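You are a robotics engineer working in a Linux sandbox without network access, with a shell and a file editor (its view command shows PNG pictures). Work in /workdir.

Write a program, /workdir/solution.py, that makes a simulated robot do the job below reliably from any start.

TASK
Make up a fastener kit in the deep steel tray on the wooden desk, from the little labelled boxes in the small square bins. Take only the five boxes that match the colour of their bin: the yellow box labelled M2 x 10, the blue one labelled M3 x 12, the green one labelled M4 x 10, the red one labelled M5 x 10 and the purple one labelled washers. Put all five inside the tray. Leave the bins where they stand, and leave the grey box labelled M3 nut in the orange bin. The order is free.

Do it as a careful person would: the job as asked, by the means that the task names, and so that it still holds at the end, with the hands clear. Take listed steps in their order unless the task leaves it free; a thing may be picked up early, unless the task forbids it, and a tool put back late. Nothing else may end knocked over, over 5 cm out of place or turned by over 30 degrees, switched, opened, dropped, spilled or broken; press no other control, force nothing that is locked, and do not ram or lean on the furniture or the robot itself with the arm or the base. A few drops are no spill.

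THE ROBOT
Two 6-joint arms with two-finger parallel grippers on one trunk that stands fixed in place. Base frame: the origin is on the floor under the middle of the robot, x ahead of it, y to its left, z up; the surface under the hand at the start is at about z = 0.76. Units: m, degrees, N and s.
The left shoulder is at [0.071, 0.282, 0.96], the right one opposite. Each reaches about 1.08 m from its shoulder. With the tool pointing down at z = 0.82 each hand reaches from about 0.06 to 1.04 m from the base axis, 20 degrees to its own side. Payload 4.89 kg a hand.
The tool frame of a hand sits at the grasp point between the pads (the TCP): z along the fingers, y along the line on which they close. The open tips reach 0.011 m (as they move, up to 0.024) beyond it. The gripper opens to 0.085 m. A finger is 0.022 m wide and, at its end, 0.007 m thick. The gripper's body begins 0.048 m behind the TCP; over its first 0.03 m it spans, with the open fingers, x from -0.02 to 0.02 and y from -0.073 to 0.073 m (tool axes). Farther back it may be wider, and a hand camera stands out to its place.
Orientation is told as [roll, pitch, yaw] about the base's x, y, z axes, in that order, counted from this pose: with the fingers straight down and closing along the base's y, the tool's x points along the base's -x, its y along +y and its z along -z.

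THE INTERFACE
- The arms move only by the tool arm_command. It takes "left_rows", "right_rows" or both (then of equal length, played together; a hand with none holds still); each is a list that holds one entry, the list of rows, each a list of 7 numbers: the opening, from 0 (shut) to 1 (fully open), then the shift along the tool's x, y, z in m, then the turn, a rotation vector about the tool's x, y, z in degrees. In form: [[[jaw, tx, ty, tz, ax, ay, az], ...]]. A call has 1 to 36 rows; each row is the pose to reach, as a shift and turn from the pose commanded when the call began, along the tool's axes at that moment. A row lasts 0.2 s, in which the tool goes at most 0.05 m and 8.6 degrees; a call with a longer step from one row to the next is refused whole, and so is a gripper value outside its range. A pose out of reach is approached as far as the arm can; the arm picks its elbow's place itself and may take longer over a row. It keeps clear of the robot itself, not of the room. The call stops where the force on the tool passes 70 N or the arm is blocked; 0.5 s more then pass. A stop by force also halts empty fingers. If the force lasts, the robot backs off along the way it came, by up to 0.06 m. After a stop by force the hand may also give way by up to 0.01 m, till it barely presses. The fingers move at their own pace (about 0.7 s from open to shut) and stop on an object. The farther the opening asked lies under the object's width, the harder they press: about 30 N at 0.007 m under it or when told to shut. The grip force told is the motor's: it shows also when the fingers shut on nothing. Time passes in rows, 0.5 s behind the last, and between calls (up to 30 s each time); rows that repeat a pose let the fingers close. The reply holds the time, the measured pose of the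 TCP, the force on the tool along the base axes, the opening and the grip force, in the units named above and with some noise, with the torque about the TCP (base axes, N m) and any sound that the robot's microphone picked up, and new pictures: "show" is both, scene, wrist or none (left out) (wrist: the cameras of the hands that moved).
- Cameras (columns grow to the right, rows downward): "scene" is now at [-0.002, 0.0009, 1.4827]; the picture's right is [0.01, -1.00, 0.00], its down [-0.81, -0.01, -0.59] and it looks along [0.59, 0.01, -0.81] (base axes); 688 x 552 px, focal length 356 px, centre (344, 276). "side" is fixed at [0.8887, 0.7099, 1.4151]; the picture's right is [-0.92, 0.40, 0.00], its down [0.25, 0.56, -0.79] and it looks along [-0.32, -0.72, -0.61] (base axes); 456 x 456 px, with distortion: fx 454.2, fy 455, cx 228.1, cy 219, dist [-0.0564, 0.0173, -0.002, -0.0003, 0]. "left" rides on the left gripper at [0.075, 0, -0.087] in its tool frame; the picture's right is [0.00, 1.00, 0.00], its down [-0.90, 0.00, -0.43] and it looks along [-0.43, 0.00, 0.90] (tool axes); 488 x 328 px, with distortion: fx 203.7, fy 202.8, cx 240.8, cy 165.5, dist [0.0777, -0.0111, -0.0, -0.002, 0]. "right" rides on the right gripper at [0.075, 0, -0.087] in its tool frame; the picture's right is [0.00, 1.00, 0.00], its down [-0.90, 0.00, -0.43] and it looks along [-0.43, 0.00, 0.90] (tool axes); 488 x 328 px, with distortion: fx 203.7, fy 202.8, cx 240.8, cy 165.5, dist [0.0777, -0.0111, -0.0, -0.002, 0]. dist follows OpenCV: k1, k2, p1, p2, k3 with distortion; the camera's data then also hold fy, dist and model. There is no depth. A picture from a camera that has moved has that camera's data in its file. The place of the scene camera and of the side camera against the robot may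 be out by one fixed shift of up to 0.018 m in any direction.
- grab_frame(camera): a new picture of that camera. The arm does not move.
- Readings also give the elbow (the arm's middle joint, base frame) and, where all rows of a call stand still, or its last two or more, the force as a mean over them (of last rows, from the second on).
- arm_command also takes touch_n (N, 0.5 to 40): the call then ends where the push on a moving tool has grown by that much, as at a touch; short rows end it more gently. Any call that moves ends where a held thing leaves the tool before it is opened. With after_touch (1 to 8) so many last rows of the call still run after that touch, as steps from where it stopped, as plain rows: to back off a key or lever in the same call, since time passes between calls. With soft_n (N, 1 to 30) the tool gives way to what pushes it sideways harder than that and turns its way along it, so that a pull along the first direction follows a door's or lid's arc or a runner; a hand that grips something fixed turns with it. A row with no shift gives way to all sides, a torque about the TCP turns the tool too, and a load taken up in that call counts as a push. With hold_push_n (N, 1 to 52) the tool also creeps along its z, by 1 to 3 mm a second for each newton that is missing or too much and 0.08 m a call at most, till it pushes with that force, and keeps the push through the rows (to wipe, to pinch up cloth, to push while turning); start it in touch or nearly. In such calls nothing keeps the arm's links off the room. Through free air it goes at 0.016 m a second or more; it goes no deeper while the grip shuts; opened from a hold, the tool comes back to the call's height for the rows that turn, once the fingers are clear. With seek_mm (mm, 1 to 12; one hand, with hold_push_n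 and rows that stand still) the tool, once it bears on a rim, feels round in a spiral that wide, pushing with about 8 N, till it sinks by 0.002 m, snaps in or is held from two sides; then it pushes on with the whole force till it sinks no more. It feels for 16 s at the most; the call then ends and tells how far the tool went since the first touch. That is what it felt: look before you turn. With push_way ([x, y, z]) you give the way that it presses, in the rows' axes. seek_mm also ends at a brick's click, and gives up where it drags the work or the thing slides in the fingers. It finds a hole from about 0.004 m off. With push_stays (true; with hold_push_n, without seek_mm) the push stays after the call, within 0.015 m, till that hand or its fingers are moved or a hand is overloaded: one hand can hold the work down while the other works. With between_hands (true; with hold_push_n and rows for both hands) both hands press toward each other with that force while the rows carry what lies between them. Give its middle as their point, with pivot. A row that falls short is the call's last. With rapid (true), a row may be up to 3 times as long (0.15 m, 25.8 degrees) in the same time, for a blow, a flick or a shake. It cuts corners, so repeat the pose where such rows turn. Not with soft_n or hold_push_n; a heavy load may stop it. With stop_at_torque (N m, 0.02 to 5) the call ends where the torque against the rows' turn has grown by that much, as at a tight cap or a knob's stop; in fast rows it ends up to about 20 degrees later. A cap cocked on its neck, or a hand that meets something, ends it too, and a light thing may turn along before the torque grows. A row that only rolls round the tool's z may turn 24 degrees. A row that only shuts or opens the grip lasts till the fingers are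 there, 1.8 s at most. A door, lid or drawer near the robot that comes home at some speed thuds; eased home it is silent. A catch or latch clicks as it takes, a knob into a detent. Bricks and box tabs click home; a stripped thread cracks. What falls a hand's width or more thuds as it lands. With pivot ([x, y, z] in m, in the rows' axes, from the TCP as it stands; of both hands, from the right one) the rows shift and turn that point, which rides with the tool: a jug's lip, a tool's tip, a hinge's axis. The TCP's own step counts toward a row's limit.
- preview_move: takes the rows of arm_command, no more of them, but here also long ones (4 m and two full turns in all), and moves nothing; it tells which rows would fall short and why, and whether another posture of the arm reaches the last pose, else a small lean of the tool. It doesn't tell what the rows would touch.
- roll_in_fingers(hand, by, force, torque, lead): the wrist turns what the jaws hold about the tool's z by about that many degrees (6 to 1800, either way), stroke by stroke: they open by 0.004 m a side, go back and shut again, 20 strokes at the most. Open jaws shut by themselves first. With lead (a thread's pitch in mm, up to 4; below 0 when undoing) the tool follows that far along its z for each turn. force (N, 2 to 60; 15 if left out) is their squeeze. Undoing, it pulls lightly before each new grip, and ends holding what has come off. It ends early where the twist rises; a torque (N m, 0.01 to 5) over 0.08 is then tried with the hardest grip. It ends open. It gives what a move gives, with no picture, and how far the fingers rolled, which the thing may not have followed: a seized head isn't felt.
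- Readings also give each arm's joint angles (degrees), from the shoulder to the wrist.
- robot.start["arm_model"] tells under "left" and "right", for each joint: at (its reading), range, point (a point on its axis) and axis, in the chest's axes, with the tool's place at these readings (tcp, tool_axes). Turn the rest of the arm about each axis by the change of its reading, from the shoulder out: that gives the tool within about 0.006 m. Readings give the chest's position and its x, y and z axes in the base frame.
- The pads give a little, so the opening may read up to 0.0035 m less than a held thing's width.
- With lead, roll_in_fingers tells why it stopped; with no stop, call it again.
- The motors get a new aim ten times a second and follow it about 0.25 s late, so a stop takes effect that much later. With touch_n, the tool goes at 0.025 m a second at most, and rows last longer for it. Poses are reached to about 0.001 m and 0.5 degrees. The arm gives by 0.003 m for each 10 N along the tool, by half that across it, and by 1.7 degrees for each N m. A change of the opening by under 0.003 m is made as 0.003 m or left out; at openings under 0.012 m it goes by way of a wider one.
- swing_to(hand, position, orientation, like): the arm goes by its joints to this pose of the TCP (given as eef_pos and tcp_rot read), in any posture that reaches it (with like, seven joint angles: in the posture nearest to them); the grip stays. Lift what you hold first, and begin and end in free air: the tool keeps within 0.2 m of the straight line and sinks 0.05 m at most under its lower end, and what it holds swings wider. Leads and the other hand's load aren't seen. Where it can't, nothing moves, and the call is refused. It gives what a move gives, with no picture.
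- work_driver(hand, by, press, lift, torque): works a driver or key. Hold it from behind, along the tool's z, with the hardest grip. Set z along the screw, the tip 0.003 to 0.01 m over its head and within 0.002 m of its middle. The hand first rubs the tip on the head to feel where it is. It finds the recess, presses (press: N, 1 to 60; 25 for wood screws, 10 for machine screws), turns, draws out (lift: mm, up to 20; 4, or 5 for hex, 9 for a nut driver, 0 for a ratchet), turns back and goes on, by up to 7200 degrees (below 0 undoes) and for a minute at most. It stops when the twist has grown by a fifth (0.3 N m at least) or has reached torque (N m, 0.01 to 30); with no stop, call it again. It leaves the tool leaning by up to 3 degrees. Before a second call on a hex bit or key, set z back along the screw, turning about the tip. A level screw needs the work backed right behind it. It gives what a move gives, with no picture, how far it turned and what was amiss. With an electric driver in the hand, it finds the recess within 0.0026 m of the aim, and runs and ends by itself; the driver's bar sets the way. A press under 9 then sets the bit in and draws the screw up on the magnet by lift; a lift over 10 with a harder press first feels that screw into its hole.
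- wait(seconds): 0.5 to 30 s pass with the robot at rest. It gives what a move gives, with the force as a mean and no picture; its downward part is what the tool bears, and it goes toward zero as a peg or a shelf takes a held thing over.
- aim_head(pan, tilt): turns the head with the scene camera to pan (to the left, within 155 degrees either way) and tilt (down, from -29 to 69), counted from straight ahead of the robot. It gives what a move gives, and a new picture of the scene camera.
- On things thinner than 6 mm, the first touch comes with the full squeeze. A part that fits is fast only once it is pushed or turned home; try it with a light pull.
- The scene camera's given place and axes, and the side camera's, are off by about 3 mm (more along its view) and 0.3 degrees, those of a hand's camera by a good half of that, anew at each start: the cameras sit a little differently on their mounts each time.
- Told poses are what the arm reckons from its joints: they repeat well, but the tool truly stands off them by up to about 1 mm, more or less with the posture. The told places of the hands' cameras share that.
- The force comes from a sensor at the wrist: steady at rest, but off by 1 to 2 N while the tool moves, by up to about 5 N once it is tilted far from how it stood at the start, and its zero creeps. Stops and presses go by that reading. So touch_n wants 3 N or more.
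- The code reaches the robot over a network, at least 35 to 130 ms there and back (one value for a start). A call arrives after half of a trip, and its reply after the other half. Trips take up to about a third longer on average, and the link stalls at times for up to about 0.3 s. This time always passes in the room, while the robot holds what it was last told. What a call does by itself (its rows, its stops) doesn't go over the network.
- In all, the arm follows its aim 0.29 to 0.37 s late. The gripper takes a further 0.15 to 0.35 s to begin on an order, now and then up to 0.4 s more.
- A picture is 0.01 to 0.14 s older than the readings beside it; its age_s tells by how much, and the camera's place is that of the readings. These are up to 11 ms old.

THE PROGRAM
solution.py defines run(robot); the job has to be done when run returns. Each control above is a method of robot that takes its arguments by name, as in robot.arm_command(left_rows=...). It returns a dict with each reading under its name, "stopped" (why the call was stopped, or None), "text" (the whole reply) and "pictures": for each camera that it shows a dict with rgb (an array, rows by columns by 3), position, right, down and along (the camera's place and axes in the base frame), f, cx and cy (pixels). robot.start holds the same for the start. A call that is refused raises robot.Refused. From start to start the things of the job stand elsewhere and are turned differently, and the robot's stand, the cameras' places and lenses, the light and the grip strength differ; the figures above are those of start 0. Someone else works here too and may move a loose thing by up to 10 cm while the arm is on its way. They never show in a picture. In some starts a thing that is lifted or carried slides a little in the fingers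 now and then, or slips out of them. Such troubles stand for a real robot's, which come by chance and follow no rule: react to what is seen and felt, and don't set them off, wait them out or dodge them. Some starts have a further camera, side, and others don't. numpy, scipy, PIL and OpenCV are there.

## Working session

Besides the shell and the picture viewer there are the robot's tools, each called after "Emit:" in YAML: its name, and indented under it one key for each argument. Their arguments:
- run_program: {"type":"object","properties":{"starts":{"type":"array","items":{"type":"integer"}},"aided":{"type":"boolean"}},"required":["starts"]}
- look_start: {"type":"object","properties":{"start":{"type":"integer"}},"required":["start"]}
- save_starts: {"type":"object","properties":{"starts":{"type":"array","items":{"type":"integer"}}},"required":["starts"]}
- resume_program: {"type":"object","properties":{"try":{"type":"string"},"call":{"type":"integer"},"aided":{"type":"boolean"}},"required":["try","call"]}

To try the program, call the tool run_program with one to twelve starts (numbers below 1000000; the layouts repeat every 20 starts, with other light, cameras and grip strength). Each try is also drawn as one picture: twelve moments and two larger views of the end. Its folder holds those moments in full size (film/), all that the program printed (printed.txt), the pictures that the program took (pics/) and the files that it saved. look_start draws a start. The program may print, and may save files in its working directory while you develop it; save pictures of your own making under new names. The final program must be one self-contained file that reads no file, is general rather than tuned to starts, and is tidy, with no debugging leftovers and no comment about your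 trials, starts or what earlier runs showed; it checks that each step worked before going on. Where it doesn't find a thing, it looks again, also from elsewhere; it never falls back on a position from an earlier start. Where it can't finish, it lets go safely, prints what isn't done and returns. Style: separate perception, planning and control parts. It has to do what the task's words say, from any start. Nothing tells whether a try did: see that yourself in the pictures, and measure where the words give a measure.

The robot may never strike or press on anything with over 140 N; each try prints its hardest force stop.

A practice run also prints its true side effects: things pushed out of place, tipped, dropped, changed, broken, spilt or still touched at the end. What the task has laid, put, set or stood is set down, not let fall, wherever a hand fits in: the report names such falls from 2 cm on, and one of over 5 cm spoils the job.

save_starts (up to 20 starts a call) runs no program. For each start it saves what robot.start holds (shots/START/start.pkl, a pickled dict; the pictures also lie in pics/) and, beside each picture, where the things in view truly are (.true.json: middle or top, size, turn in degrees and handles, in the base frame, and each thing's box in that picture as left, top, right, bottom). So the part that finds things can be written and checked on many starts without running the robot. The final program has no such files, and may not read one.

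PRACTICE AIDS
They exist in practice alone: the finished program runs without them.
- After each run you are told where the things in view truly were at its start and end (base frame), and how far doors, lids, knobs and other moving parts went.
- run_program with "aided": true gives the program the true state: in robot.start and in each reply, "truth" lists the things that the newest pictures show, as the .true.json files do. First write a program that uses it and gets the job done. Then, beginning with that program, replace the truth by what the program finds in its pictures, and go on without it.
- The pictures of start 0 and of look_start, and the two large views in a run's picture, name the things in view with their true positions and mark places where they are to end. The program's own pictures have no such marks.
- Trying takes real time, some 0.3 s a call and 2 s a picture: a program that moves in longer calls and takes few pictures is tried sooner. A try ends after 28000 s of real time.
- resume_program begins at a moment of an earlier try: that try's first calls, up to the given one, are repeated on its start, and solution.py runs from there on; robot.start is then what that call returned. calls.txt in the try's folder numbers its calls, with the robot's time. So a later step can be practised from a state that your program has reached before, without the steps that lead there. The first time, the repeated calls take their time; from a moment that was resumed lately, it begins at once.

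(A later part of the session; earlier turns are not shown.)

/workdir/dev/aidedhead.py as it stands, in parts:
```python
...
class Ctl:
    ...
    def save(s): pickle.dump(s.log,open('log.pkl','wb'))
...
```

```bash
cd /workdir && cat > /tmp/sheet.py <<'EOF'
import sys,glob,os
from PIL import Image, ImageDraw
run,lo,hi,out=sys.argv[1],int(sys.argv[2]),int(sys.argv[3]),sys.argv[4]
fs=[f for f in sorted(glob.glob(run+'/pics/*.png')) if ('left' in f or 'right' in f) and lo<=int(os.path.basename(f)[:3])<=hi]
W,H=366,246
cols=5; rows=(len(fs)+cols-1)//cols
S=Image.new('RGB',(W*cols,H*rows))
for i,f in enumerate(fs):
    im=Image.open(f).convert('RGB').resize((W,H))
    ImageDraw.Draw(im).text((4,4),os.path.basename(f),fill=(255,255,0))
    S.paste(im,((i%cols)*W,(i//cols)*H))
S.save(out)
EOF
python3 /tmp/sheet.py runs/018_start112 57 135 /tmp/s112.png; python3 /tmp/sheet.py runs/018_start117 42 97 /tmp/s117.png; grep -n "was not seen where it was" -B45 -A25 solution.py | sed -n 1,140p
```

```text
1048-            return []
1049-        return [item for item in self.lying() if self.tray.covers(item.box.xy)]
1050-
1051-    def obstacles_for(self, item):
1052-        bin_walls = [wall for bin_ in self.bins.values() for wall in walls(bin_, BIN_WALL)]
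1053-        boxes = [other.box for other in self.in_tray() if other is not item]
1054-        return bin_walls + walls(self.tray, TRAY_WALL) + boxes + list(item.snags)
1055-
1056-    def overviews(self):
1057-        """Pictures of the desk, each from somewhere else."""
1058-        for hand in self.hands.values():
1059-            hand.park()
1060-        yield View(self.robot.grab_frame(camera="scene")["pictures"]["scene"])
1061-        for (y, yaw), arm in itertools.product(((0.22, 0), (0.04, 90), (0.36, -90)), ARMS):
1062-            hand = self.use(arm)
1063-            hand.travel((0.72, y * arm.sign), PARK_Z, yaw * arm.sign)
1064-            yield hand.look()
1065-        self.hand.park()
1066-        for pan in (25, -25, 0):
1067-            yield View(self.robot.aim_head(pan=pan, tilt=50)["pictures"]["scene"])
1068-
1069-    def survey(self):
1070-        """Finds the tray and the boxes roughly."""
1071-        for view in self.overviews():
1072-            self.tray = self.tray or find_tray(view, *WORK_AREA)
1073-            for item in self.items:
1074-                if item.box is None:
1075-                    item.box = find_box(view, item.colour, *WORK_AREA, least=0.3)
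1076-                    item.unsure = item.box is None
1077-            if self.tray is not None and len(self.lying()) == len(self.items):
1078-                return
1079-
1080-    def across_tray(self):
1081-        """The yaw at which the fingers close along the tray, with the camera over its side."""
1082-        return self.hand.arm.yaws(self.tray.yaw + 90, 180)[0]
1083-
1084-    def look_at_tray(self):
1085-        """Finds the tray anew from right above, and gives that picture."""
1086-        hand = self.hand or self.use_at(self.tray.xy)
1087-        for _ in range(3):
1088-            yaw, before = self.across_tray(), self.tray
1089-            hand.travel(before.xy - 0.045 * tool_axes(yaw)[:2, 0], TRAY_LOOK_Z, yaw)
1090-            view = hand.look()
1091-            self.tray = find_tray(view, before.xy, MOVED_RADIUS, before.yaw)
1092-            if self.tray is None:
1093:                raise Setback("the tray was not seen where it was")
1094-            if (distance(self.tray.xy, before.xy) < 0.015
1095-                    and abs(wrap(self.tray.yaw - before.yaw, 180)) < 15):
1096-                return view
1097-        raise Setback("the tray could not be measured")
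1098-
1099-    def inspect_tray(self):
1100-        """Finds the tray anew, and the upright boxes that should be in it."""
1101-        inside = self.in_tray()
1102-        view = self.look_at_tray()
1103-        view.hide_all_but(at_height(self.tray.to_base(corners(self.tray.half)), TRAY_RIM_Z))
1104-        for item in inside:
1105-            covered = any(bears(item.box, other.box) for other in inside)
1106-            if item.box.upright and not (covered or item.unsure):
1107-                box = find_box(view, item.colour, self.tray.xy, 0.09, item.box.foot)
1108-                item.box, item.unsure = box or item.box, box is None
1109-
1110-    def note_bins(self, view, xy):
1111-        for colour in COLOURS:
1112-            bin_ = find_bin(view, colour, xy, 0.09)
1113-            if bin_ is not None:
1114-                self.bins[colour] = bin_
1115-
1116-    def calibrate(self, item):
1117-        """Finds how the hand's camera sits, from views of an upright box from different sides."""
1118-        hand, box = self.hand, item.box
1119-        yaw = hand.arm.yaws(box.yaw, 180)[0]
1120-        yaw = yaw if abs(yaw) > 45 else 90.0 * hand.arm.sign
1121-        opposite = yaw - np.copysign(180, yaw)
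1122-        sightings = []
1123-        for turn, aside in ((opposite, 0.0), (yaw, 0.08), (yaw, -0.08), (yaw, 0.0)):
1124-            hand.travel(box.xy + aside * tool_axes(turn)[:2, 1], CLOSE_LOOK_Z, turn)
1125-            view = hand.look()
1126-            seen = find_box(view, item.colour, box.xy, 0.04, box.foot)
1127-            if seen is None:
1128-                return
1129-            sightings.append((hand.axes, view.origin, np.r_[seen.xy, seen.top]))
1130-        hand.camera_shift = camera_shift(sightings)
1131-
1132-    def hover_over(self, item):
1133-        """Brings a hand right over an upright box, and measures it and the bins about it."""
1134-        hand = self.use_at(item.box.xy)
1135-        for attempt in range(6):
1136-            box = item.box
1137-            hand.travel(box.xy, HOVER_Z if attempt else TRAY_LOOK_Z, hand.arm.yaws(box.yaw, 180)[0])
1138-            view = hand.look()
1139-            seen = find_box(view, item.colour, box.xy, MOVED_RADIUS, box.foot)
1140-            if seen is None:
1141-                break
1142-            item.box = seen
1143-            if hand.camera_shift is None and attempt < 2:
1144-                self.calibrate(item)
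1145-            elif attempt and distance(seen.xy, box.xy) < 0.008:
1146-                self.note_bins(view, seen.xy)
1147-                return
1148-        item.unsure = item.faint = True
1149:        raise Setback(f"the {item.colour} box was not seen where it was")
1150-
1151-    def look_around(self, xy, z):
1152-        """Pictures of a place from both sides and from the middle, clear of the tray's walls."""
1153-        hand = self.use_at(xy)
1154-        yaw = 90.0 * hand.arm.sign
1155-        if self.tray.covers(xy):
1156-            xy, yaw = self.tray.xy, self.across_tray()
1157-        views = []
1158-        for aside in (-0.06, 0.06, 0.0):
1159-            hand.travel(xy + tool_axes(yaw)[:2, :2] @ (-0.03, aside), z, yaw)
1160-            views.append(hand.look())
1161-        return views
1162-
1163-    def candidates(self, item, xy, z, radius):
1164-        views = self.look_around(xy, z)
1165-        others = [other.box for other in self.lying() if other is not item and not other.unsure]
1166-        return find_fallen_boxes(views, item.colour, xy, radius, others), views[-1]
1167-
1168-    def examine(self, item, xy):
1169-        """The box in any pose close to a place, or None. The expected pose needs less proof."""
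1170-        boxes, view = self.candidates(item, xy, CLOSE_LOOK_Z, 0.03)
1171-        belief, box = max(((box.score + 0.1 * lies_like(box, item.box), box) for box in boxes),
1172-                          key=lambda pair: pair[0], default=(0.0, None))
1173-        if belief < FAINT_SCORE:
1174-            return None
```

View /tmp/s112.png

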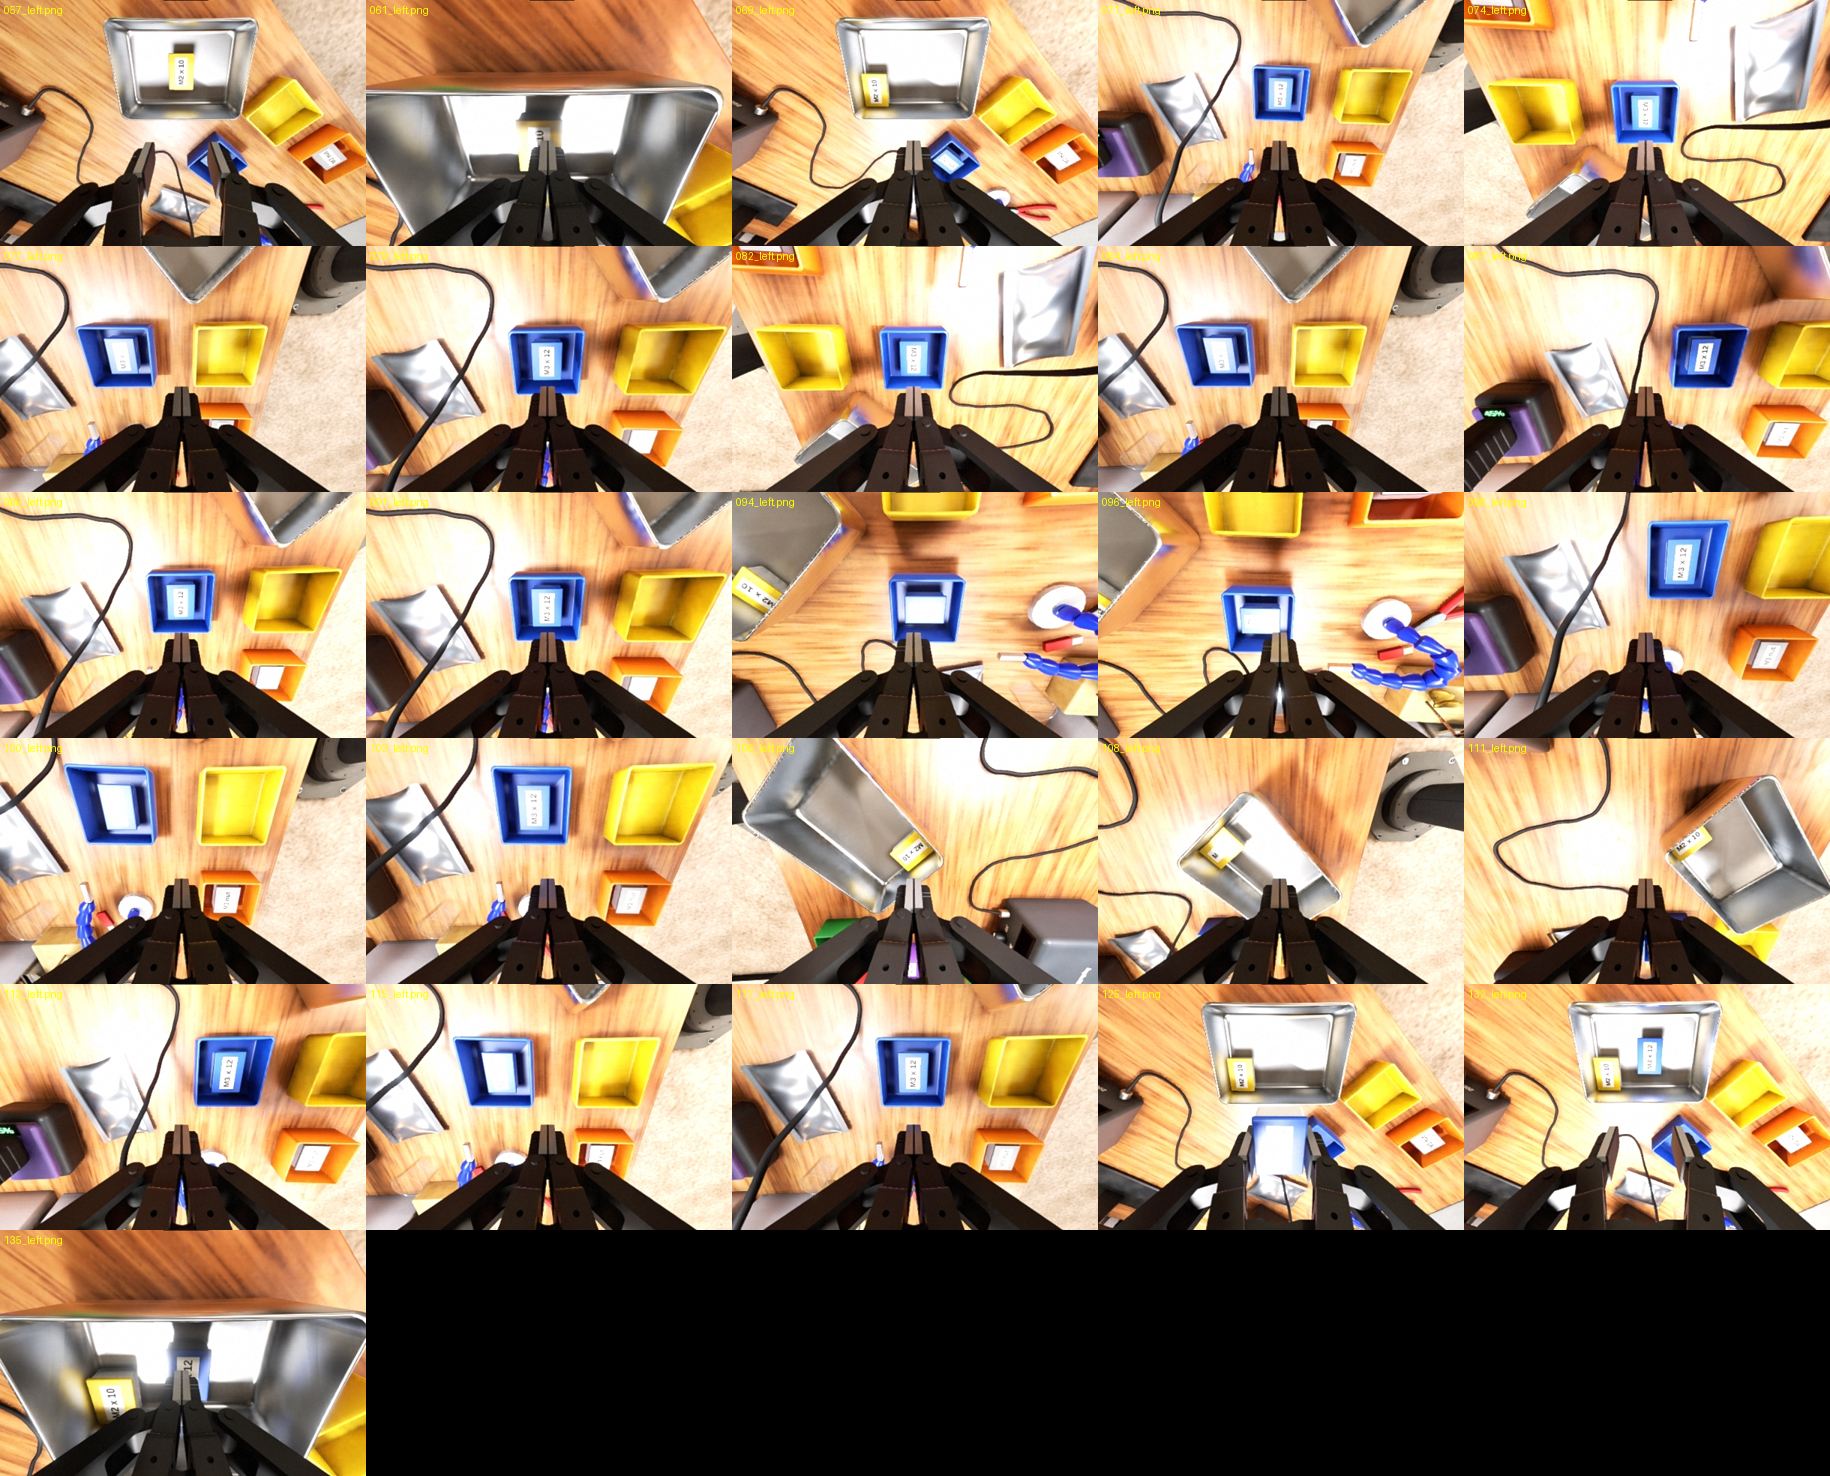

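View /tmp/s117.png

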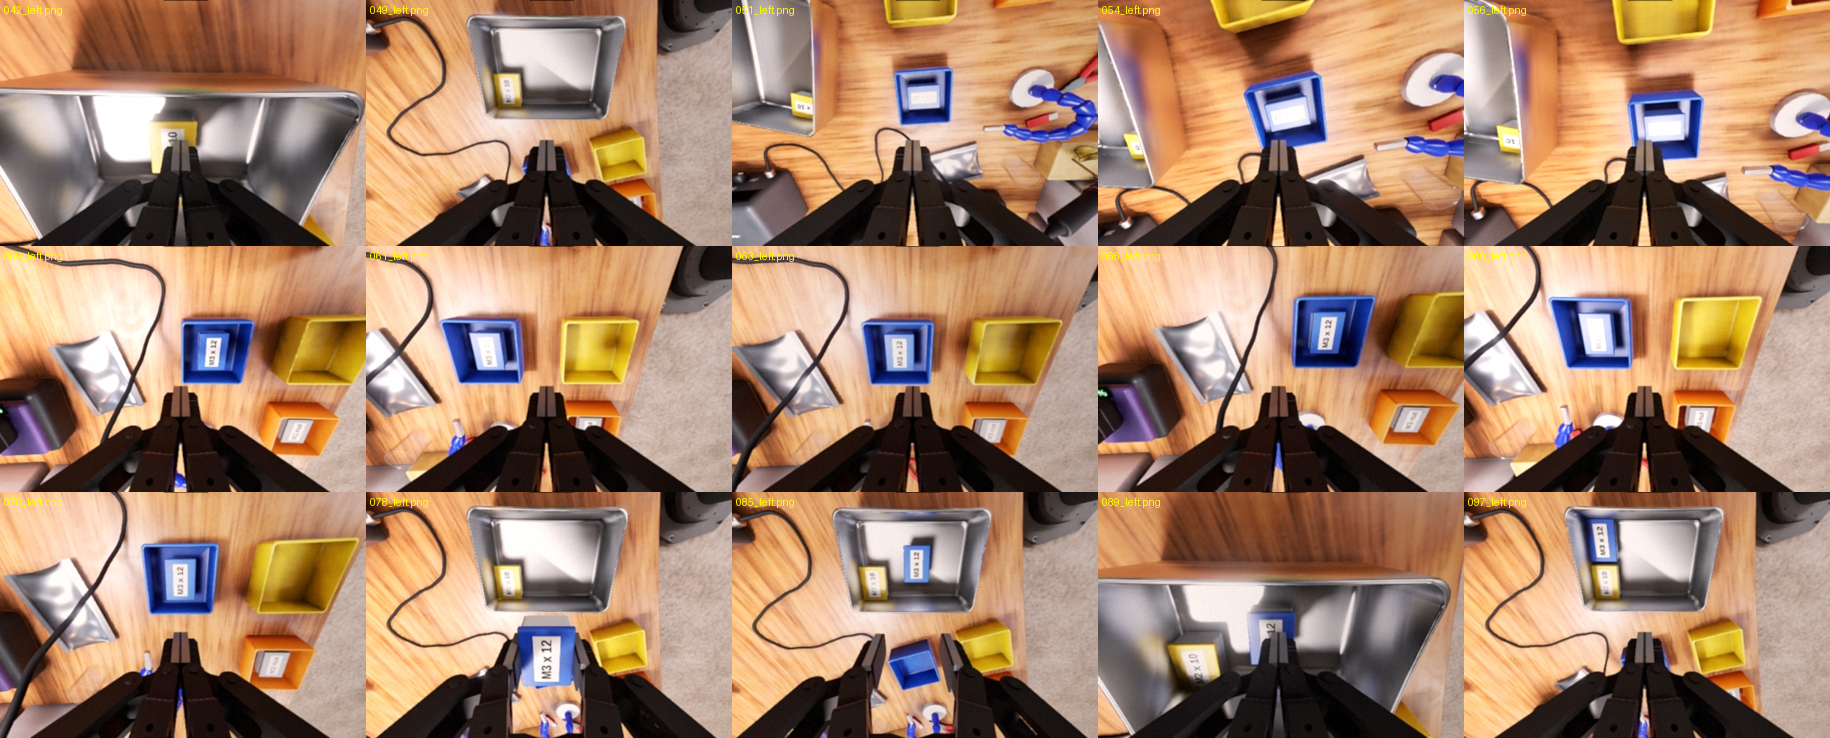

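Emit:
run_program:
  starts: [120,121,122,123,124,125,126,127,128,129]

```text
start 120: the program ran to its end; ended at 243 s after 149 calls; force stops 0; side effects: none; picture: runs/019_start120/film.png
truly, at the start (base frame, m): screw box middle [0.68, 0.24, 0.776], turned -90.0 degrees; ultrasonic tank middle [0.687, 0.081, 0.795], turned 89.0 degrees; screw box middle [0.82, 0.24, 0.776], turned -90.0 degrees; screw box middle [0.68, -0.14, 0.776], turned -90.0 degrees; screw box middle [0.68, -0.28, 0.776], turned -90.0 degrees; washer box middle [0.8, -0.21, 0.776], turned -90.0 degrees; nut box middle [0.67, 0.38, 0.776], turned -90.0 degrees; printed bin middle [0.68, -0.28, 0.78], turned -90.0 degrees; printed bin middle [0.8, -0.21, 0.78], turned -90.0 degrees; printed bin middle [0.68, -0.14, 0.78], turned -90.0 degrees; printed bin middle [0.68, 0.24, 0.78], turned -90.0 degrees; printed bin middle [0.67, 0.38, 0.78], turned -90.0 degrees; driver board middle [0.905, -0.31, 0.764], turned -82.0 degrees; lithium cell middle [0.898, -0.431, 0.769], turned -85.0 degrees; flux brush middle [0.865, -0.51, 0.769], turned -90.0 degrees; solder reel middle [0.912, -0.21, 0.796], turned -90.0 degrees
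truly, at the end (base frame, m): screw box middle [0.713, 0.14, 0.776], turned 179.0 degrees; ultrasonic tank middle [0.687, 0.081, 0.795], turned 89.0 degrees; screw box middle [0.713, 0.022, 0.776], turned 180.0 degrees; screw box middle [0.657, 0.022, 0.776], turned -1.0 degrees; screw box middle [0.66, 0.14, 0.776], turned -1.0 degrees; washer box middle [0.685, 0.081, 0.776], turned -1.0 degrees; nut box middle [0.67, 0.38, 0.776], turned -90.0 degrees; printed bin middle [0.67, 0.38, 0.78], turned -90.0 degrees; printed bin middle [0.68, -0.28, 0.78], turned -90.0 degrees; printed bin middle [0.68, 0.24, 0.78], turned -90.0 degrees; gooseneck holder middle [0.843, 0.389, 0.801], turned -90.0 degrees; needle-nose pliers middle [0.806, 0.498, 0.765], turned -140.0 degrees; printed bin middle [0.68, -0.14, 0.78], turned -90.0 degrees; soldering iron middle [0.941, 0.463, 0.869], turned -6.0 degrees; printed bin middle [0.82, 0.24, 0.78], turned -90.0 degrees; printed bin middle [0.8, -0.21, 0.78], turned -90.0 degrees
truly, parts that move: soldering station heat dial turns from 0 (shut) to 180 (open) degrees: 0 at the start, 0 to 0 on the way, 0 at the end; soldering station power switch turns from -12 (shut) to 12 (open) degrees: -12 at the start, -12 to -12 on the way, -12 at the end
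All five boxes are in the tray.

start 121: the program ran to its end; ended at 259 s after 152 calls; force stops 0; side effects: none; picture: runs/019_start121/film.png
truly, at the start (base frame, m): screw box middle [0.68, 0.29, 0.776], turned -90.0 degrees; ultrasonic tank middle [0.778, 0.076, 0.795], turned -79.0 degrees; screw box middle [0.82, 0.29, 0.776], turned -90.0 degrees; screw box middle [0.68, -0.09, 0.776], turned -90.0 degrees; screw box middle [0.68, -0.23, 0.776], turned -90.0 degrees; washer box middle [0.8, -0.16, 0.776], turned -90.0 degrees; nut box middle [0.67, 0.43, 0.776], turned -90.0 degrees; printed bin middle [0.68, -0.23, 0.78], turned -90.0 degrees; printed bin middle [0.68, -0.09, 0.78], turned -90.0 degrees; printed bin middle [0.68, 0.29, 0.78], turned -90.0 degrees; printed bin middle [0.8, -0.16, 0.78], turned -90.0 degrees; printed bin middle [0.67, 0.43, 0.78], turned -90.0 degrees
truly, at the end (base frame, m): screw box middle [0.792, 0.138, 0.776], turned -171.0 degrees; ultrasonic tank middle [0.778, 0.076, 0.795], turned -79.0 degrees; screw box middle [0.816, 0.023, 0.776], turned -169.0 degrees; screw box middle [0.76, 0.011, 0.776], turned 11.0 degrees; screw box middle [0.738, 0.128, 0.776], turned 11.0 degrees; washer box middle [0.762, 0.073, 0.776], turned 12.0 degrees; nut box middle [0.67, 0.43, 0.776], turned -90.0 degrees; printed bin middle [0.67, 0.43, 0.78], turned -90.0 degrees; printed bin middle [0.68, 0.29, 0.78], turned -90.0 degrees; printed bin middle [0.68, -0.23, 0.78], turned -90.0 degrees; gooseneck holder middle [0.843, 0.439, 0.801], turned -90.0 degrees; printed bin middle [0.82, 0.29, 0.78], turned -90.0 degrees; needle-nose pliers middle [0.806, 0.548, 0.765], turned -140.0 degrees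; soldering iron middle [0.941, 0.513, 0.869], turned -6.0 degrees; flux brush middle [0.865, -0.46, 0.769], turned -90.0 degrees; lithium cell middle [0.898, -0.381, 0.769], turned -85.0 degrees
truly, parts that move: soldering station heat dial turns from 0 (shut) to 180 (open) degrees: 0 at the start, 0 to 0 on the way, 0 at the end; soldering station power switch turns from -12 (shut) to 12 (open) degrees: -12 at the start, -12 to -12 on the way, -12 at the end
Trying again: the fingertips did not meet the yellow box.
All five boxes are in the tray.

start 122: the program ran to its end; ended at 242 s after 149 calls; force stops 0; side effects: none; picture: runs/019_start122/film.png
truly, at the start (base frame, m): screw box middle [0.68, 0.29, 0.776], turned -90.0 degrees; ultrasonic tank middle [0.719, 0.078, 0.795], turned 177.0 degrees; screw box middle [0.82, 0.29, 0.776], turned -90.0 degrees; screw box middle [0.68, -0.09, 0.776], turned -90.0 degrees; screw box middle [0.68, -0.23, 0.776], turned -90.0 degrees; washer box middle [0.8, -0.16, 0.776], turned -90.0 degrees; nut box middle [0.67, 0.43, 0.776], turned -90.0 degrees; printed bin middle [0.68, -0.23, 0.78], turned -90.0 degrees; printed bin middle [0.8, -0.16, 0.78], turned -90.0 degrees; printed bin middle [0.68, -0.09, 0.78], turned -90.0 degrees; printed bin middle [0.68, 0.29, 0.78], turned -90.0 degrees; lithium cell middle [0.898, -0.381, 0.769], turned -85.0 degrees; driver board middle [0.905, -0.26, 0.764], turned -82.0 degrees; flux brush middle [0.865, -0.46, 0.769], turned -90.0 degrees; solder reel middle [0.912, -0.16, 0.796], turned -90.0 degrees; test cradle clamp middle [0.95, -0.493, 0.847], turned to 105.0 degrees (shut 0.0, open 105.0)
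truly, at the end (base frame, m): screw box middle [0.78, 0.101, 0.776], turned -93.0 degrees; ultrasonic tank middle [0.719, 0.078, 0.795], turned 177.0 degrees; screw box middle [0.776, 0.046, 0.776], turned -93.0 degrees; screw box middle [0.657, 0.054, 0.776], turned -93.0 degrees; screw box middle [0.661, 0.109, 0.776], turned -93.0 degrees; washer box middle [0.719, 0.079, 0.776], turned -93.0 degrees; nut box middle [0.67, 0.43, 0.776], turned -90.0 degrees; printed bin middle [0.67, 0.43, 0.78], turned -90.0 degrees; printed bin middle [0.68, 0.29, 0.78], turned -90.0 degrees; printed bin middle [0.68, -0.23, 0.78], turned -90.0 degrees; gooseneck holder middle [0.843, 0.439, 0.801], turned -90.0 degrees; printed bin middle [0.82, 0.29, 0.78], turned -90.0 degrees; needle-nose pliers middle [0.806, 0.548, 0.765], turned -140.0 degrees; soldering iron middle [0.941, 0.513, 0.869], turned -6.0 degrees; flux brush middle [0.865, -0.46, 0.769], turned -90.0 degrees; lithium cell middle [0.898, -0.381, 0.769], turned -85.0 degrees
truly, parts that move: test cradle clamp turns from 0 (shut) to 105 (open) degrees: 105 at the start, 105 to 105 on the way, 105 at the end; soldering station heat dial turns from 0 (shut) to 180 (open) degrees: 0 at the start, 0 to 0 on the way, 0 at the end; soldering station power switch turns from -12 (shut) to 12 (open) degrees: -12 at the start, -12 to -12 on the way, -12 at the end
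All five boxes are in the tray.

start 123: the program ran to its end; ended at 315 s after 190 calls; force stops 0; side effects: none; picture: runs/019_start123/film.png
truly, at the start (base frame, m): screw box middle [0.73, 0.24, 0.776], turned -90.0 degrees; ultrasonic tank middle [0.726, 0.087, 0.795], turned 16.0 degrees; screw box middle [0.87, 0.24, 0.776], turned -90.0 degrees; screw box middle [0.73, -0.14, 0.776], turned -90.0 degrees; screw box middle [0.73, -0.28, 0.776], turned -90.0 degrees; washer box middle [0.85, -0.21, 0.776], turned -90.0 degrees; nut box middle [0.72, 0.38, 0.776], turned -90.0 degrees; printed bin middle [0.73, 0.24, 0.78], turned -90.0 degrees; printed bin middle [0.72, 0.38, 0.78], turned -90.0 degrees; printed bin middle [0.87, 0.24, 0.78], turned -90.0 degrees; printed bin middle [0.73, -0.28, 0.78], turned -90.0 degrees; printed bin middle [0.73, -0.14, 0.78], turned -90.0 degrees; gooseneck holder middle [0.893, 0.389, 0.801], turned -90.0 degrees; soldering iron middle [0.991, 0.463, 0.869], turned -6.0 degrees; needle-nose pliers middle [0.856, 0.498, 0.765], turned -140.0 degrees; printed bin middle [0.85, -0.21, 0.78], turned -90.0 degrees
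truly, at the end (base frame, m): screw box middle [0.775, 0.129, 0.776], turned -74.0 degrees; ultrasonic tank middle [0.726, 0.087, 0.795], turned 16.0 degrees; screw box middle [0.79, 0.076, 0.776], turned -74.0 degrees; screw box middle [0.674, 0.045, 0.776], turned -74.0 degrees; screw box middle [0.661, 0.098, 0.776], turned -74.0 degrees; washer box middle [0.728, 0.071, 0.776], turned -74.0 degrees; nut box middle [0.72, 0.38, 0.776], turned -90.0 degrees; printed bin middle [0.72, 0.38, 0.78], turned -90.0 degrees; printed bin middle [0.73, -0.28, 0.78], turned -90.0 degrees; printed bin middle [0.73, 0.24, 0.78], turned -90.0 degrees; gooseneck holder middle [0.893, 0.389, 0.801], turned -90.0 degrees; needle-nose pliers middle [0.856, 0.498, 0.765], turned -140.0 degrees; printed bin middle [0.73, -0.14, 0.78], turned -90.0 degrees; printed bin middle [0.845, -0.21, 0.78], turned -88.0 degrees; printed bin middle [0.869, 0.24, 0.78], turned -90.0 degrees; soldering iron middle [0.991, 0.463, 0.869], turned -6.0 degrees
truly, parts that move: soldering station heat dial turns from 0 (shut) to 180 (open) degrees: 0 at the start, 0 to 0 on the way, 0 at the end; soldering station power switch turns from -12 (shut) to 12 (open) degrees: -12 at the start, -12 to -12 on the way, -12 at the end
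Trying again: a box slipped out of the fingers.
Trying again: a box slipped out of the fingers.
All five boxes are in the tray.

start 124: the program ran to its end; ended at 277 s after 159 calls; force stops 0; side effects: none; picture: runs/019_start124/film.png
truly, at the start (base frame, m): screw box middle [0.73, 0.29, 0.776], turned -90.0 degrees; ultrasonic tank middle [0.738, 0.147, 0.795], turned 175.0 degrees; screw box middle [0.87, 0.29, 0.776], turned -90.0 degrees; screw box middle [0.73, -0.09, 0.776], turned -90.0 degrees; screw box middle [0.73, -0.23, 0.776], turned -90.0 degrees; washer box middle [0.85, -0.16, 0.776], turned -90.0 degrees; nut box middle [0.72, 0.43, 0.776], turned -90.0 degrees; printed bin middle [0.73, -0.09, 0.78], turned -90.0 degrees; printed bin middle [0.73, -0.23, 0.78], turned -90.0 degrees; printed bin middle [0.73, 0.29, 0.78], turned -90.0 degrees; printed bin middle [0.72, 0.43, 0.78], turned -90.0 degrees; printed bin middle [0.85, -0.16, 0.78], turned -90.0 degrees
truly, at the end (base frame, m): screw box middle [0.799, 0.171, 0.776], turned -94.0 degrees; ultrasonic tank middle [0.738, 0.147, 0.795], turned 175.0 degrees; screw box middle [0.795, 0.114, 0.776], turned -94.0 degrees; screw box middle [0.676, 0.124, 0.776], turned -97.0 degrees; screw box middle [0.68, 0.179, 0.776], turned -94.0 degrees; washer box middle [0.739, 0.168, 0.776], turned -94.0 degrees; nut box middle [0.72, 0.43, 0.776], turned -90.0 degrees; printed bin middle [0.72, 0.43, 0.78], turned -90.0 degrees; printed bin middle [0.73, 0.29, 0.78], turned -90.0 degrees; printed bin middle [0.73, -0.23, 0.78], turned -90.0 degrees; gooseneck holder middle [0.893, 0.439, 0.801], turned -90.0 degrees; printed bin middle [0.87, 0.29,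 0.78], turned -90.0 degrees; needle-nose pliers middle [0.856, 0.548, 0.765], turned -140.0 degrees; flux brush middle [0.915, -0.46, 0.769], turned -90.0 degrees; printed bin middle [0.73, -0.09, 0.78], turned -90.0 degrees
truly, parts that move: soldering station heat dial turns from 0 (shut) to 180 (open) degrees: 0 at the start, 0 to 0 on the way, 0 at the end; soldering station power switch turns from -12 (shut) to 12 (open) degrees: -12 at the start, -12 to -12 on the way, -12 at the end
Trying again: the yellow box was not seen where it was.
Trying again: the fingertips did not meet the green box.
All five boxes are in the tray.

start 125: the program ran to its end; ended at 255 s after 150 calls; force stops 0; side effects: none; picture: runs/019_start125/film.png
truly, at the start (base frame, m): screw box middle [0.68, 0.24, 0.776], turned -90.0 degrees; ultrasonic tank middle [0.749, 0.018, 0.795], turned 72.0 degrees; screw box middle [0.82, 0.24, 0.776], turned -90.0 degrees; screw box middle [0.68, -0.14, 0.776], turned -90.0 degrees; screw box middle [0.68, -0.28, 0.776], turned -90.0 degrees; washer box middle [0.8, -0.21, 0.776], turned -90.0 degrees; nut box middle [0.67, 0.38, 0.776], turned -90.0 degrees; printed bin middle [0.68, -0.28, 0.78], turned -90.0 degrees; printed bin middle [0.68, -0.14, 0.78], turned -90.0 degrees; printed bin middle [0.8, -0.21, 0.78], turned -90.0 degrees; printed bin middle [0.68, 0.24, 0.78], turned -90.0 degrees; printed bin middle [0.67, 0.38, 0.78], turned -90.0 degrees; solder reel middle [0.912, -0.21, 0.796], turned -90.0 degrees; driver board middle [0.905, -0.31, 0.764], turned -82.0 degrees; printed bin middle [0.82, 0.24, 0.78], turned -90.0 degrees; soldering station power switch middle [0.96, -0.154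, 0.819], turned to -12.0 degrees (shut -12.0, open 12.0)
truly, at the end (base frame, m): screw box middle [0.794, 0.065, 0.776], turned 161.0 degrees; ultrasonic tank middle [0.749, 0.018, 0.795], turned 72.0 degrees; screw box middle [0.74, 0.083, 0.776], turned 162.0 degrees; screw box middle [0.755, -0.047, 0.776], turned -18.0 degrees; screw box middle [0.703, -0.03, 0.776], turned -18.0 degrees; washer box middle [0.748, 0.018, 0.776], turned -18.0 degrees; nut box middle [0.67, 0.38, 0.776], turned -90.0 degrees; printed bin middle [0.67, 0.38, 0.78], turned -90.0 degrees; printed bin middle [0.68, -0.28, 0.78], turned -90.0 degrees; printed bin middle [0.68, 0.24, 0.78], turned -90.0 degrees; gooseneck holder middle [0.843, 0.389, 0.801], turned -90.0 degrees; needle-nose pliers middle [0.806, 0.498, 0.765], turned -140.0 degrees; printed bin middle [0.68, -0.14, 0.78], turned -90.0 degrees; soldering iron middle [0.941, 0.463, 0.869], turned -6.0 degrees; printed bin middle [0.82, 0.24, 0.78], turned -90.0 degrees; printed bin middle [0.8, -0.21, 0.78], turned -90.0 degrees
truly, parts that move: soldering station power switch turns from -12 (shut) to 12 (open) degrees: -12 at the start, -12 to -12 on the way, -12 at the end; soldering station heat dial turns from 0 (shut) to 180 (open) degrees: 0 at the start, 0 to 0 on the way, 0 at the end
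All five boxes are in the tray.

start 126: the program ran to its end; ended at 269 s after 173 calls; force stops 0; side effects: none; picture: runs/019_start126/film.png
truly, at the start (base frame, m): screw box middle [0.68, 0.29, 0.776], turned -90.0 degrees; ultrasonic tank middle [0.743, 0.103, 0.795], turned -24.0 degrees; screw box middle [0.82, 0.29, 0.776], turned -90.0 degrees; screw box middle [0.68, -0.09, 0.776], turned -90.0 degrees; screw box middle [0.68, -0.23, 0.776], turned -90.0 degrees; washer box middle [0.8, -0.16, 0.776], turned -90.0 degrees; nut box middle [0.67, 0.43, 0.776], turned -90.0 degrees; printed bin middle [0.68, -0.23, 0.78], turned -90.0 degrees; printed bin middle [0.68, -0.09, 0.78], turned -90.0 degrees; printed bin middle [0.68, 0.29, 0.78], turned -90.0 degrees; printed bin middle [0.67, 0.43, 0.78], turned -90.0 degrees; printed bin middle [0.8, -0.16, 0.78], turned -90.0 degrees; printed bin middle [0.82, 0.29, 0.78], turned -90.0 degrees; gooseneck holder middle [0.843, 0.439, 0.801], turned -90.0 degrees; soldering iron middle [0.941, 0.513, 0.869], turned -6.0 degrees; driver board middle [0.905, -0.26, 0.764], turned -82.0 degrees
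truly, at the end (base frame, m): screw box middle [0.807, 0.103, 0.776], turned -116.0 degrees; ultrasonic tank middle [0.743, 0.103, 0.795], turned -24.0 degrees; screw box middle [0.699, 0.152, 0.776], turned -114.0 degrees; screw box middle [0.785, 0.053, 0.776], turned -113.0 degrees; screw box middle [0.678, 0.1, 0.776], turned -114.0 degrees; washer box middle [0.738, 0.088, 0.776], turned -114.0 degrees; nut box middle [0.67, 0.43, 0.776], turned -90.0 degrees; printed bin middle [0.67, 0.43, 0.78], turned -90.0 degrees; printed bin middle [0.68, 0.29, 0.78], turned -90.0 degrees; printed bin middle [0.68, -0.23, 0.78], turned -90.0 degrees; gooseneck holder middle [0.843, 0.439, 0.801], turned -90.0 degrees; printed bin middle [0.82, 0.29, 0.78], turned -90.0 degrees; needle-nose pliers middle [0.806, 0.548, 0.765], turned -140.0 degrees; soldering iron middle [0.941, 0.513, 0.869], turned -6.0 degrees; flux brush middle [0.865, -0.46, 0.769], turned -90.0 degrees; lithium cell middle [0.898, -0.381, 0.769], turned -85.0 degrees
truly, parts that move: soldering station heat dial turns from 0 (shut) to 180 (open) degrees: 0 at the start, 0 to 0 on the way, 0 at the end; soldering station power switch turns from -12 (shut) to 12 (open) degrees: -12 at the start, -12 to -12 on the way, -12 at the end
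Trying again: the yellow box is not under the fingertips.
Trying again: a box slipped out of the fingers.
All five boxes are in the tray.

start 127: the program ran to its end; ended at 264 s after 158 calls; force stops 0; side effects: none; picture: runs/019_start127/film.png
truly, at the start (base frame, m): screw box middle [0.68, 0.29, 0.776], turned -90.0 degrees; ultrasonic tank middle [0.767, 0.123, 0.795], turned 80.0 degrees; screw box middle [0.82, 0.29, 0.776], turned -90.0 degrees; screw box middle [0.68, -0.09, 0.776], turned -90.0 degrees; screw box middle [0.68, -0.23, 0.776], turned -90.0 degrees; washer box middle [0.8, -0.16, 0.776], turned -90.0 degrees; nut box middle [0.67, 0.43, 0.776], turned -90.0 degrees; printed bin middle [0.68, 0.29, 0.78], turned -90.0 degrees; printed bin middle [0.67, 0.43, 0.78], turned -90.0 degrees; printed bin middle [0.68, -0.23, 0.78], turned -90.0 degrees; printed bin middle [0.68, -0.09, 0.78], turned -90.0 degrees; printed bin middle [0.82, 0.29, 0.78], turned -90.0 degrees; gooseneck holder middle [0.843, 0.439, 0.801], turned -90.0 degrees; soldering iron middle [0.941, 0.513, 0.869], turned -6.0 degrees
truly, at the end (base frame, m): screw box middle [0.804, 0.179, 0.776], turned 170.0 degrees; ultrasonic tank middle [0.767, 0.123, 0.795], turned 80.0 degrees; screw box middle [0.784, 0.058, 0.776], turned 170.0 degrees; screw box middle [0.728, 0.071, 0.776], turned -10.0 degrees; screw box middle [0.748, 0.187, 0.776], turned -10.0 degrees; washer box middle [0.78, 0.119, 0.776], turned -10.0 degrees; nut box middle [0.67, 0.43, 0.776], turned -90.0 degrees; printed bin middle [0.67, 0.43, 0.78], turned -90.0 degrees; printed bin middle [0.68, 0.29, 0.78], turned -90.0 degrees; printed bin middle [0.68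, -0.23, 0.78], turned -90.0 degrees; gooseneck holder middle [0.843, 0.439, 0.801], turned -90.0 degrees; printed bin middle [0.82, 0.29, 0.78], turned -90.0 degrees; needle-nose pliers middle [0.806, 0.548, 0.765], turned -140.0 degrees; soldering iron middle [0.941, 0.513, 0.869], turned -6.0 degrees; flux brush middle [0.865, -0.46, 0.769], turned -90.0 degrees; lithium cell middle [0.898, -0.381, 0.769], turned -85.0 degrees
truly, parts that move: soldering station heat dial turns from 0 (shut) to 180 (open) degrees: 0 at the start, 0 to 0 on the way, 0 at the end; soldering station power switch turns from -12 (shut) to 12 (open) degrees: -12 at the start, -12 to -12 on the way, -12 at the end
Trying again: the fingertips did not meet the blue box.
All five boxes are in the tray.

start 128: the program ran to its end; ended at 232 s after 149 calls; force stops 0; side effects: none; picture: runs/019_start128/film.png
truly, at the start (base frame, m): screw box middle [0.68, 0.19, 0.776], turned -90.0 degrees; ultrasonic tank middle [0.787, 0.035, 0.795], turned -175.0 degrees; screw box middle [0.82, 0.19, 0.776], turned -90.0 degrees; screw box middle [0.68, -0.19, 0.776], turned -90.0 degrees; screw box middle [0.68, -0.33, 0.776], turned -90.0 degrees; washer box middle [0.8, -0.26, 0.776], turned -90.0 degrees; nut box middle [0.67, 0.33, 0.776], turned -90.0 degrees; printed bin middle [0.68, 0.19, 0.78], turned -90.0 degrees; printed bin middle [0.68, -0.33, 0.78], turned -90.0 degrees; printed bin middle [0.67, 0.33, 0.78], turned -90.0 degrees; printed bin middle [0.68, -0.19, 0.78], turned -90.0 degrees; printed bin middle [0.82, 0.19, 0.78], turned -90.0 degrees; printed bin middle [0.8, -0.26, 0.78], turned -90.0 degrees; gooseneck holder middle [0.843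, 0.339, 0.801], turned -90.0 degrees; soldering iron middle [0.941, 0.413, 0.869], turned -6.0 degrees
truly, at the end (base frame, m): screw box middle [0.844, 0.068, 0.776], turned -85.0 degrees; ultrasonic tank middle [0.787, 0.035, 0.795], turned -175.0 degrees; screw box middle [0.848, 0.011, 0.776], turned -85.0 degrees; screw box middle [0.729, 0.003, 0.776], turned -85.0 degrees; screw box middle [0.725, 0.058, 0.776], turned -84.0 degrees; washer box middle [0.787, 0.035, 0.776], turned -85.0 degrees; nut box middle [0.67, 0.33, 0.776], turned -90.0 degrees; printed bin middle [0.67, 0.33, 0.78], turned -90.0 degrees; printed bin middle [0.68, -0.33, 0.78], turned -90.0 degrees; printed bin middle [0.68, 0.19, 0.78], turned -90.0 degrees; needle-nose pliers middle [0.806, 0.448, 0.765], turned -140.0 degrees; printed bin middle [0.68, -0.19, 0.78], turned -90.0 degrees; gooseneck holder middle [0.843, 0.339, 0.801], turned -90.0 degrees; printed bin middle [0.8, -0.26, 0.78], turned -90.0 degrees; soldering iron middle [0.941, 0.413, 0.869], turned -6.0 degrees; printed bin middle [0.82, 0.19, 0.78], turned -90.0 degrees
truly, parts that move: soldering station heat dial turns from 0 (shut) to 180 (open) degrees: 0 at the start, 0 to 0 on the way, 0 at the end; soldering station power switch turns from -12 (shut) to 12 (open) degrees: -12 at the start, -12 to -12 on the way, -12 at the end
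All five boxes are in the tray.

start 129: the program ran to its end; ended at 285 s after 170 calls; force stops 0; side effects: none; picture: runs/019_start129/film.png
truly, at the start (base frame, m): screw box middle [0.68, 0.19, 0.776], turned -90.0 degrees; ultrasonic tank middle [0.77, -0.003, 0.795], turned 121.0 degrees; screw box middle [0.82, 0.19, 0.776], turned -90.0 degrees; screw box middle [0.68, -0.19, 0.776], turned -90.0 degrees; screw box middle [0.68, -0.33, 0.776], turned -90.0 degrees; washer box middle [0.8, -0.26, 0.776], turned -90.0 degrees; nut box middle [0.67, 0.33, 0.776], turned -90.0 degrees; printed bin middle [0.68, 0.19, 0.78], turned -90.0 degrees; printed bin middle [0.68, -0.33, 0.78], turned -90.0 degrees; printed bin middle [0.68, -0.19, 0.78], turned -90.0 degrees; printed bin middle [0.67, 0.33, 0.78], turned -90.0 degrees; printed bin middle [0.8, -0.26, 0.78], turned -90.0 degrees; printed bin middle [0.82, 0.19, 0.78], turned -90.0 degrees; solder reel middle [0.912, -0.26, 0.796], turned -90.0 degrees
truly, at the end (base frame, m): screw box middle [0.823, -0.041, 0.776], turned -149.0 degrees; ultrasonic tank middle [0.77, -0.003, 0.795], turned 121.0 degrees; screw box middle [0.764, 0.06, 0.776], turned -146.0 degrees; screw box middle [0.775, -0.068, 0.776], turned 31.0 degrees; screw box middle [0.716, 0.033, 0.776], turned 31.0 degrees; washer box middle [0.758, -0.01, 0.776], turned 31.0 degrees; nut box middle [0.67, 0.33, 0.776], turned -90.0 degrees; printed bin middle [0.67, 0.33, 0.78], turned -90.0 degrees; printed bin middle [0.68, -0.33, 0.78], turned -90.0 degrees; printed bin middle [0.68, -0.19, 0.78], turned -90.0 degrees; printed bin middle [0.68, 0.19, 0.78], turned -90.0 degrees; needle-nose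 pliers middle [0.806, 0.448, 0.765], turned -140.0 degrees; gooseneck holder middle [0.843, 0.339, 0.801], turned -90.0 degrees; printed bin middle [0.8, -0.26, 0.78], turned -90.0 degrees; soldering iron middle [0.941, 0.413, 0.869], turned -6.0 degrees; usb stick middle [0.884, 0.399, 0.764], turned 110.0 degrees
truly, parts that move: soldering station heat dial turns from 0 (shut) to 180 (open) degrees: 0 at the start, 0 to 0 on the way, 0 at the end; soldering station power switch turns from -12 (shut) to 12 (open) degrees: -12 at the start, -12 to -12 on the way, -12 at the end
Trying again: the fingertips did not meet the blue box.
Trying again: a box slipped out of the fingers.
All five boxes are in the tray.
```

```bash
cd /workdir && cmp solution.py runs/019_start120/solution.py && echo same && python3 - <<'EOF'
import glob,os
from PIL import Image, ImageDraw
W,H=488,328
S=Image.new('RGB',(W*4,H*3))
for i,s in enumerate(range(120,130)):
    fs=[f for f in sorted(glob.glob(f'runs/019_start{s}/pics/*.png')) if 'left' in os.path.basename(f) or 'right' in os.path.basename(f)]
    im=Image.open(fs[-1]).convert('RGB').resize((W,H))
    ImageDraw.Draw(im).text((4,4),f'{s} '+os.path.basename(fs[-1]),fill=(255,0,0))
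    S.paste(im,((i%4)*W,(i//4)*H))
S.save('/tmp/final019.png')
EOF
```

```text
same
```

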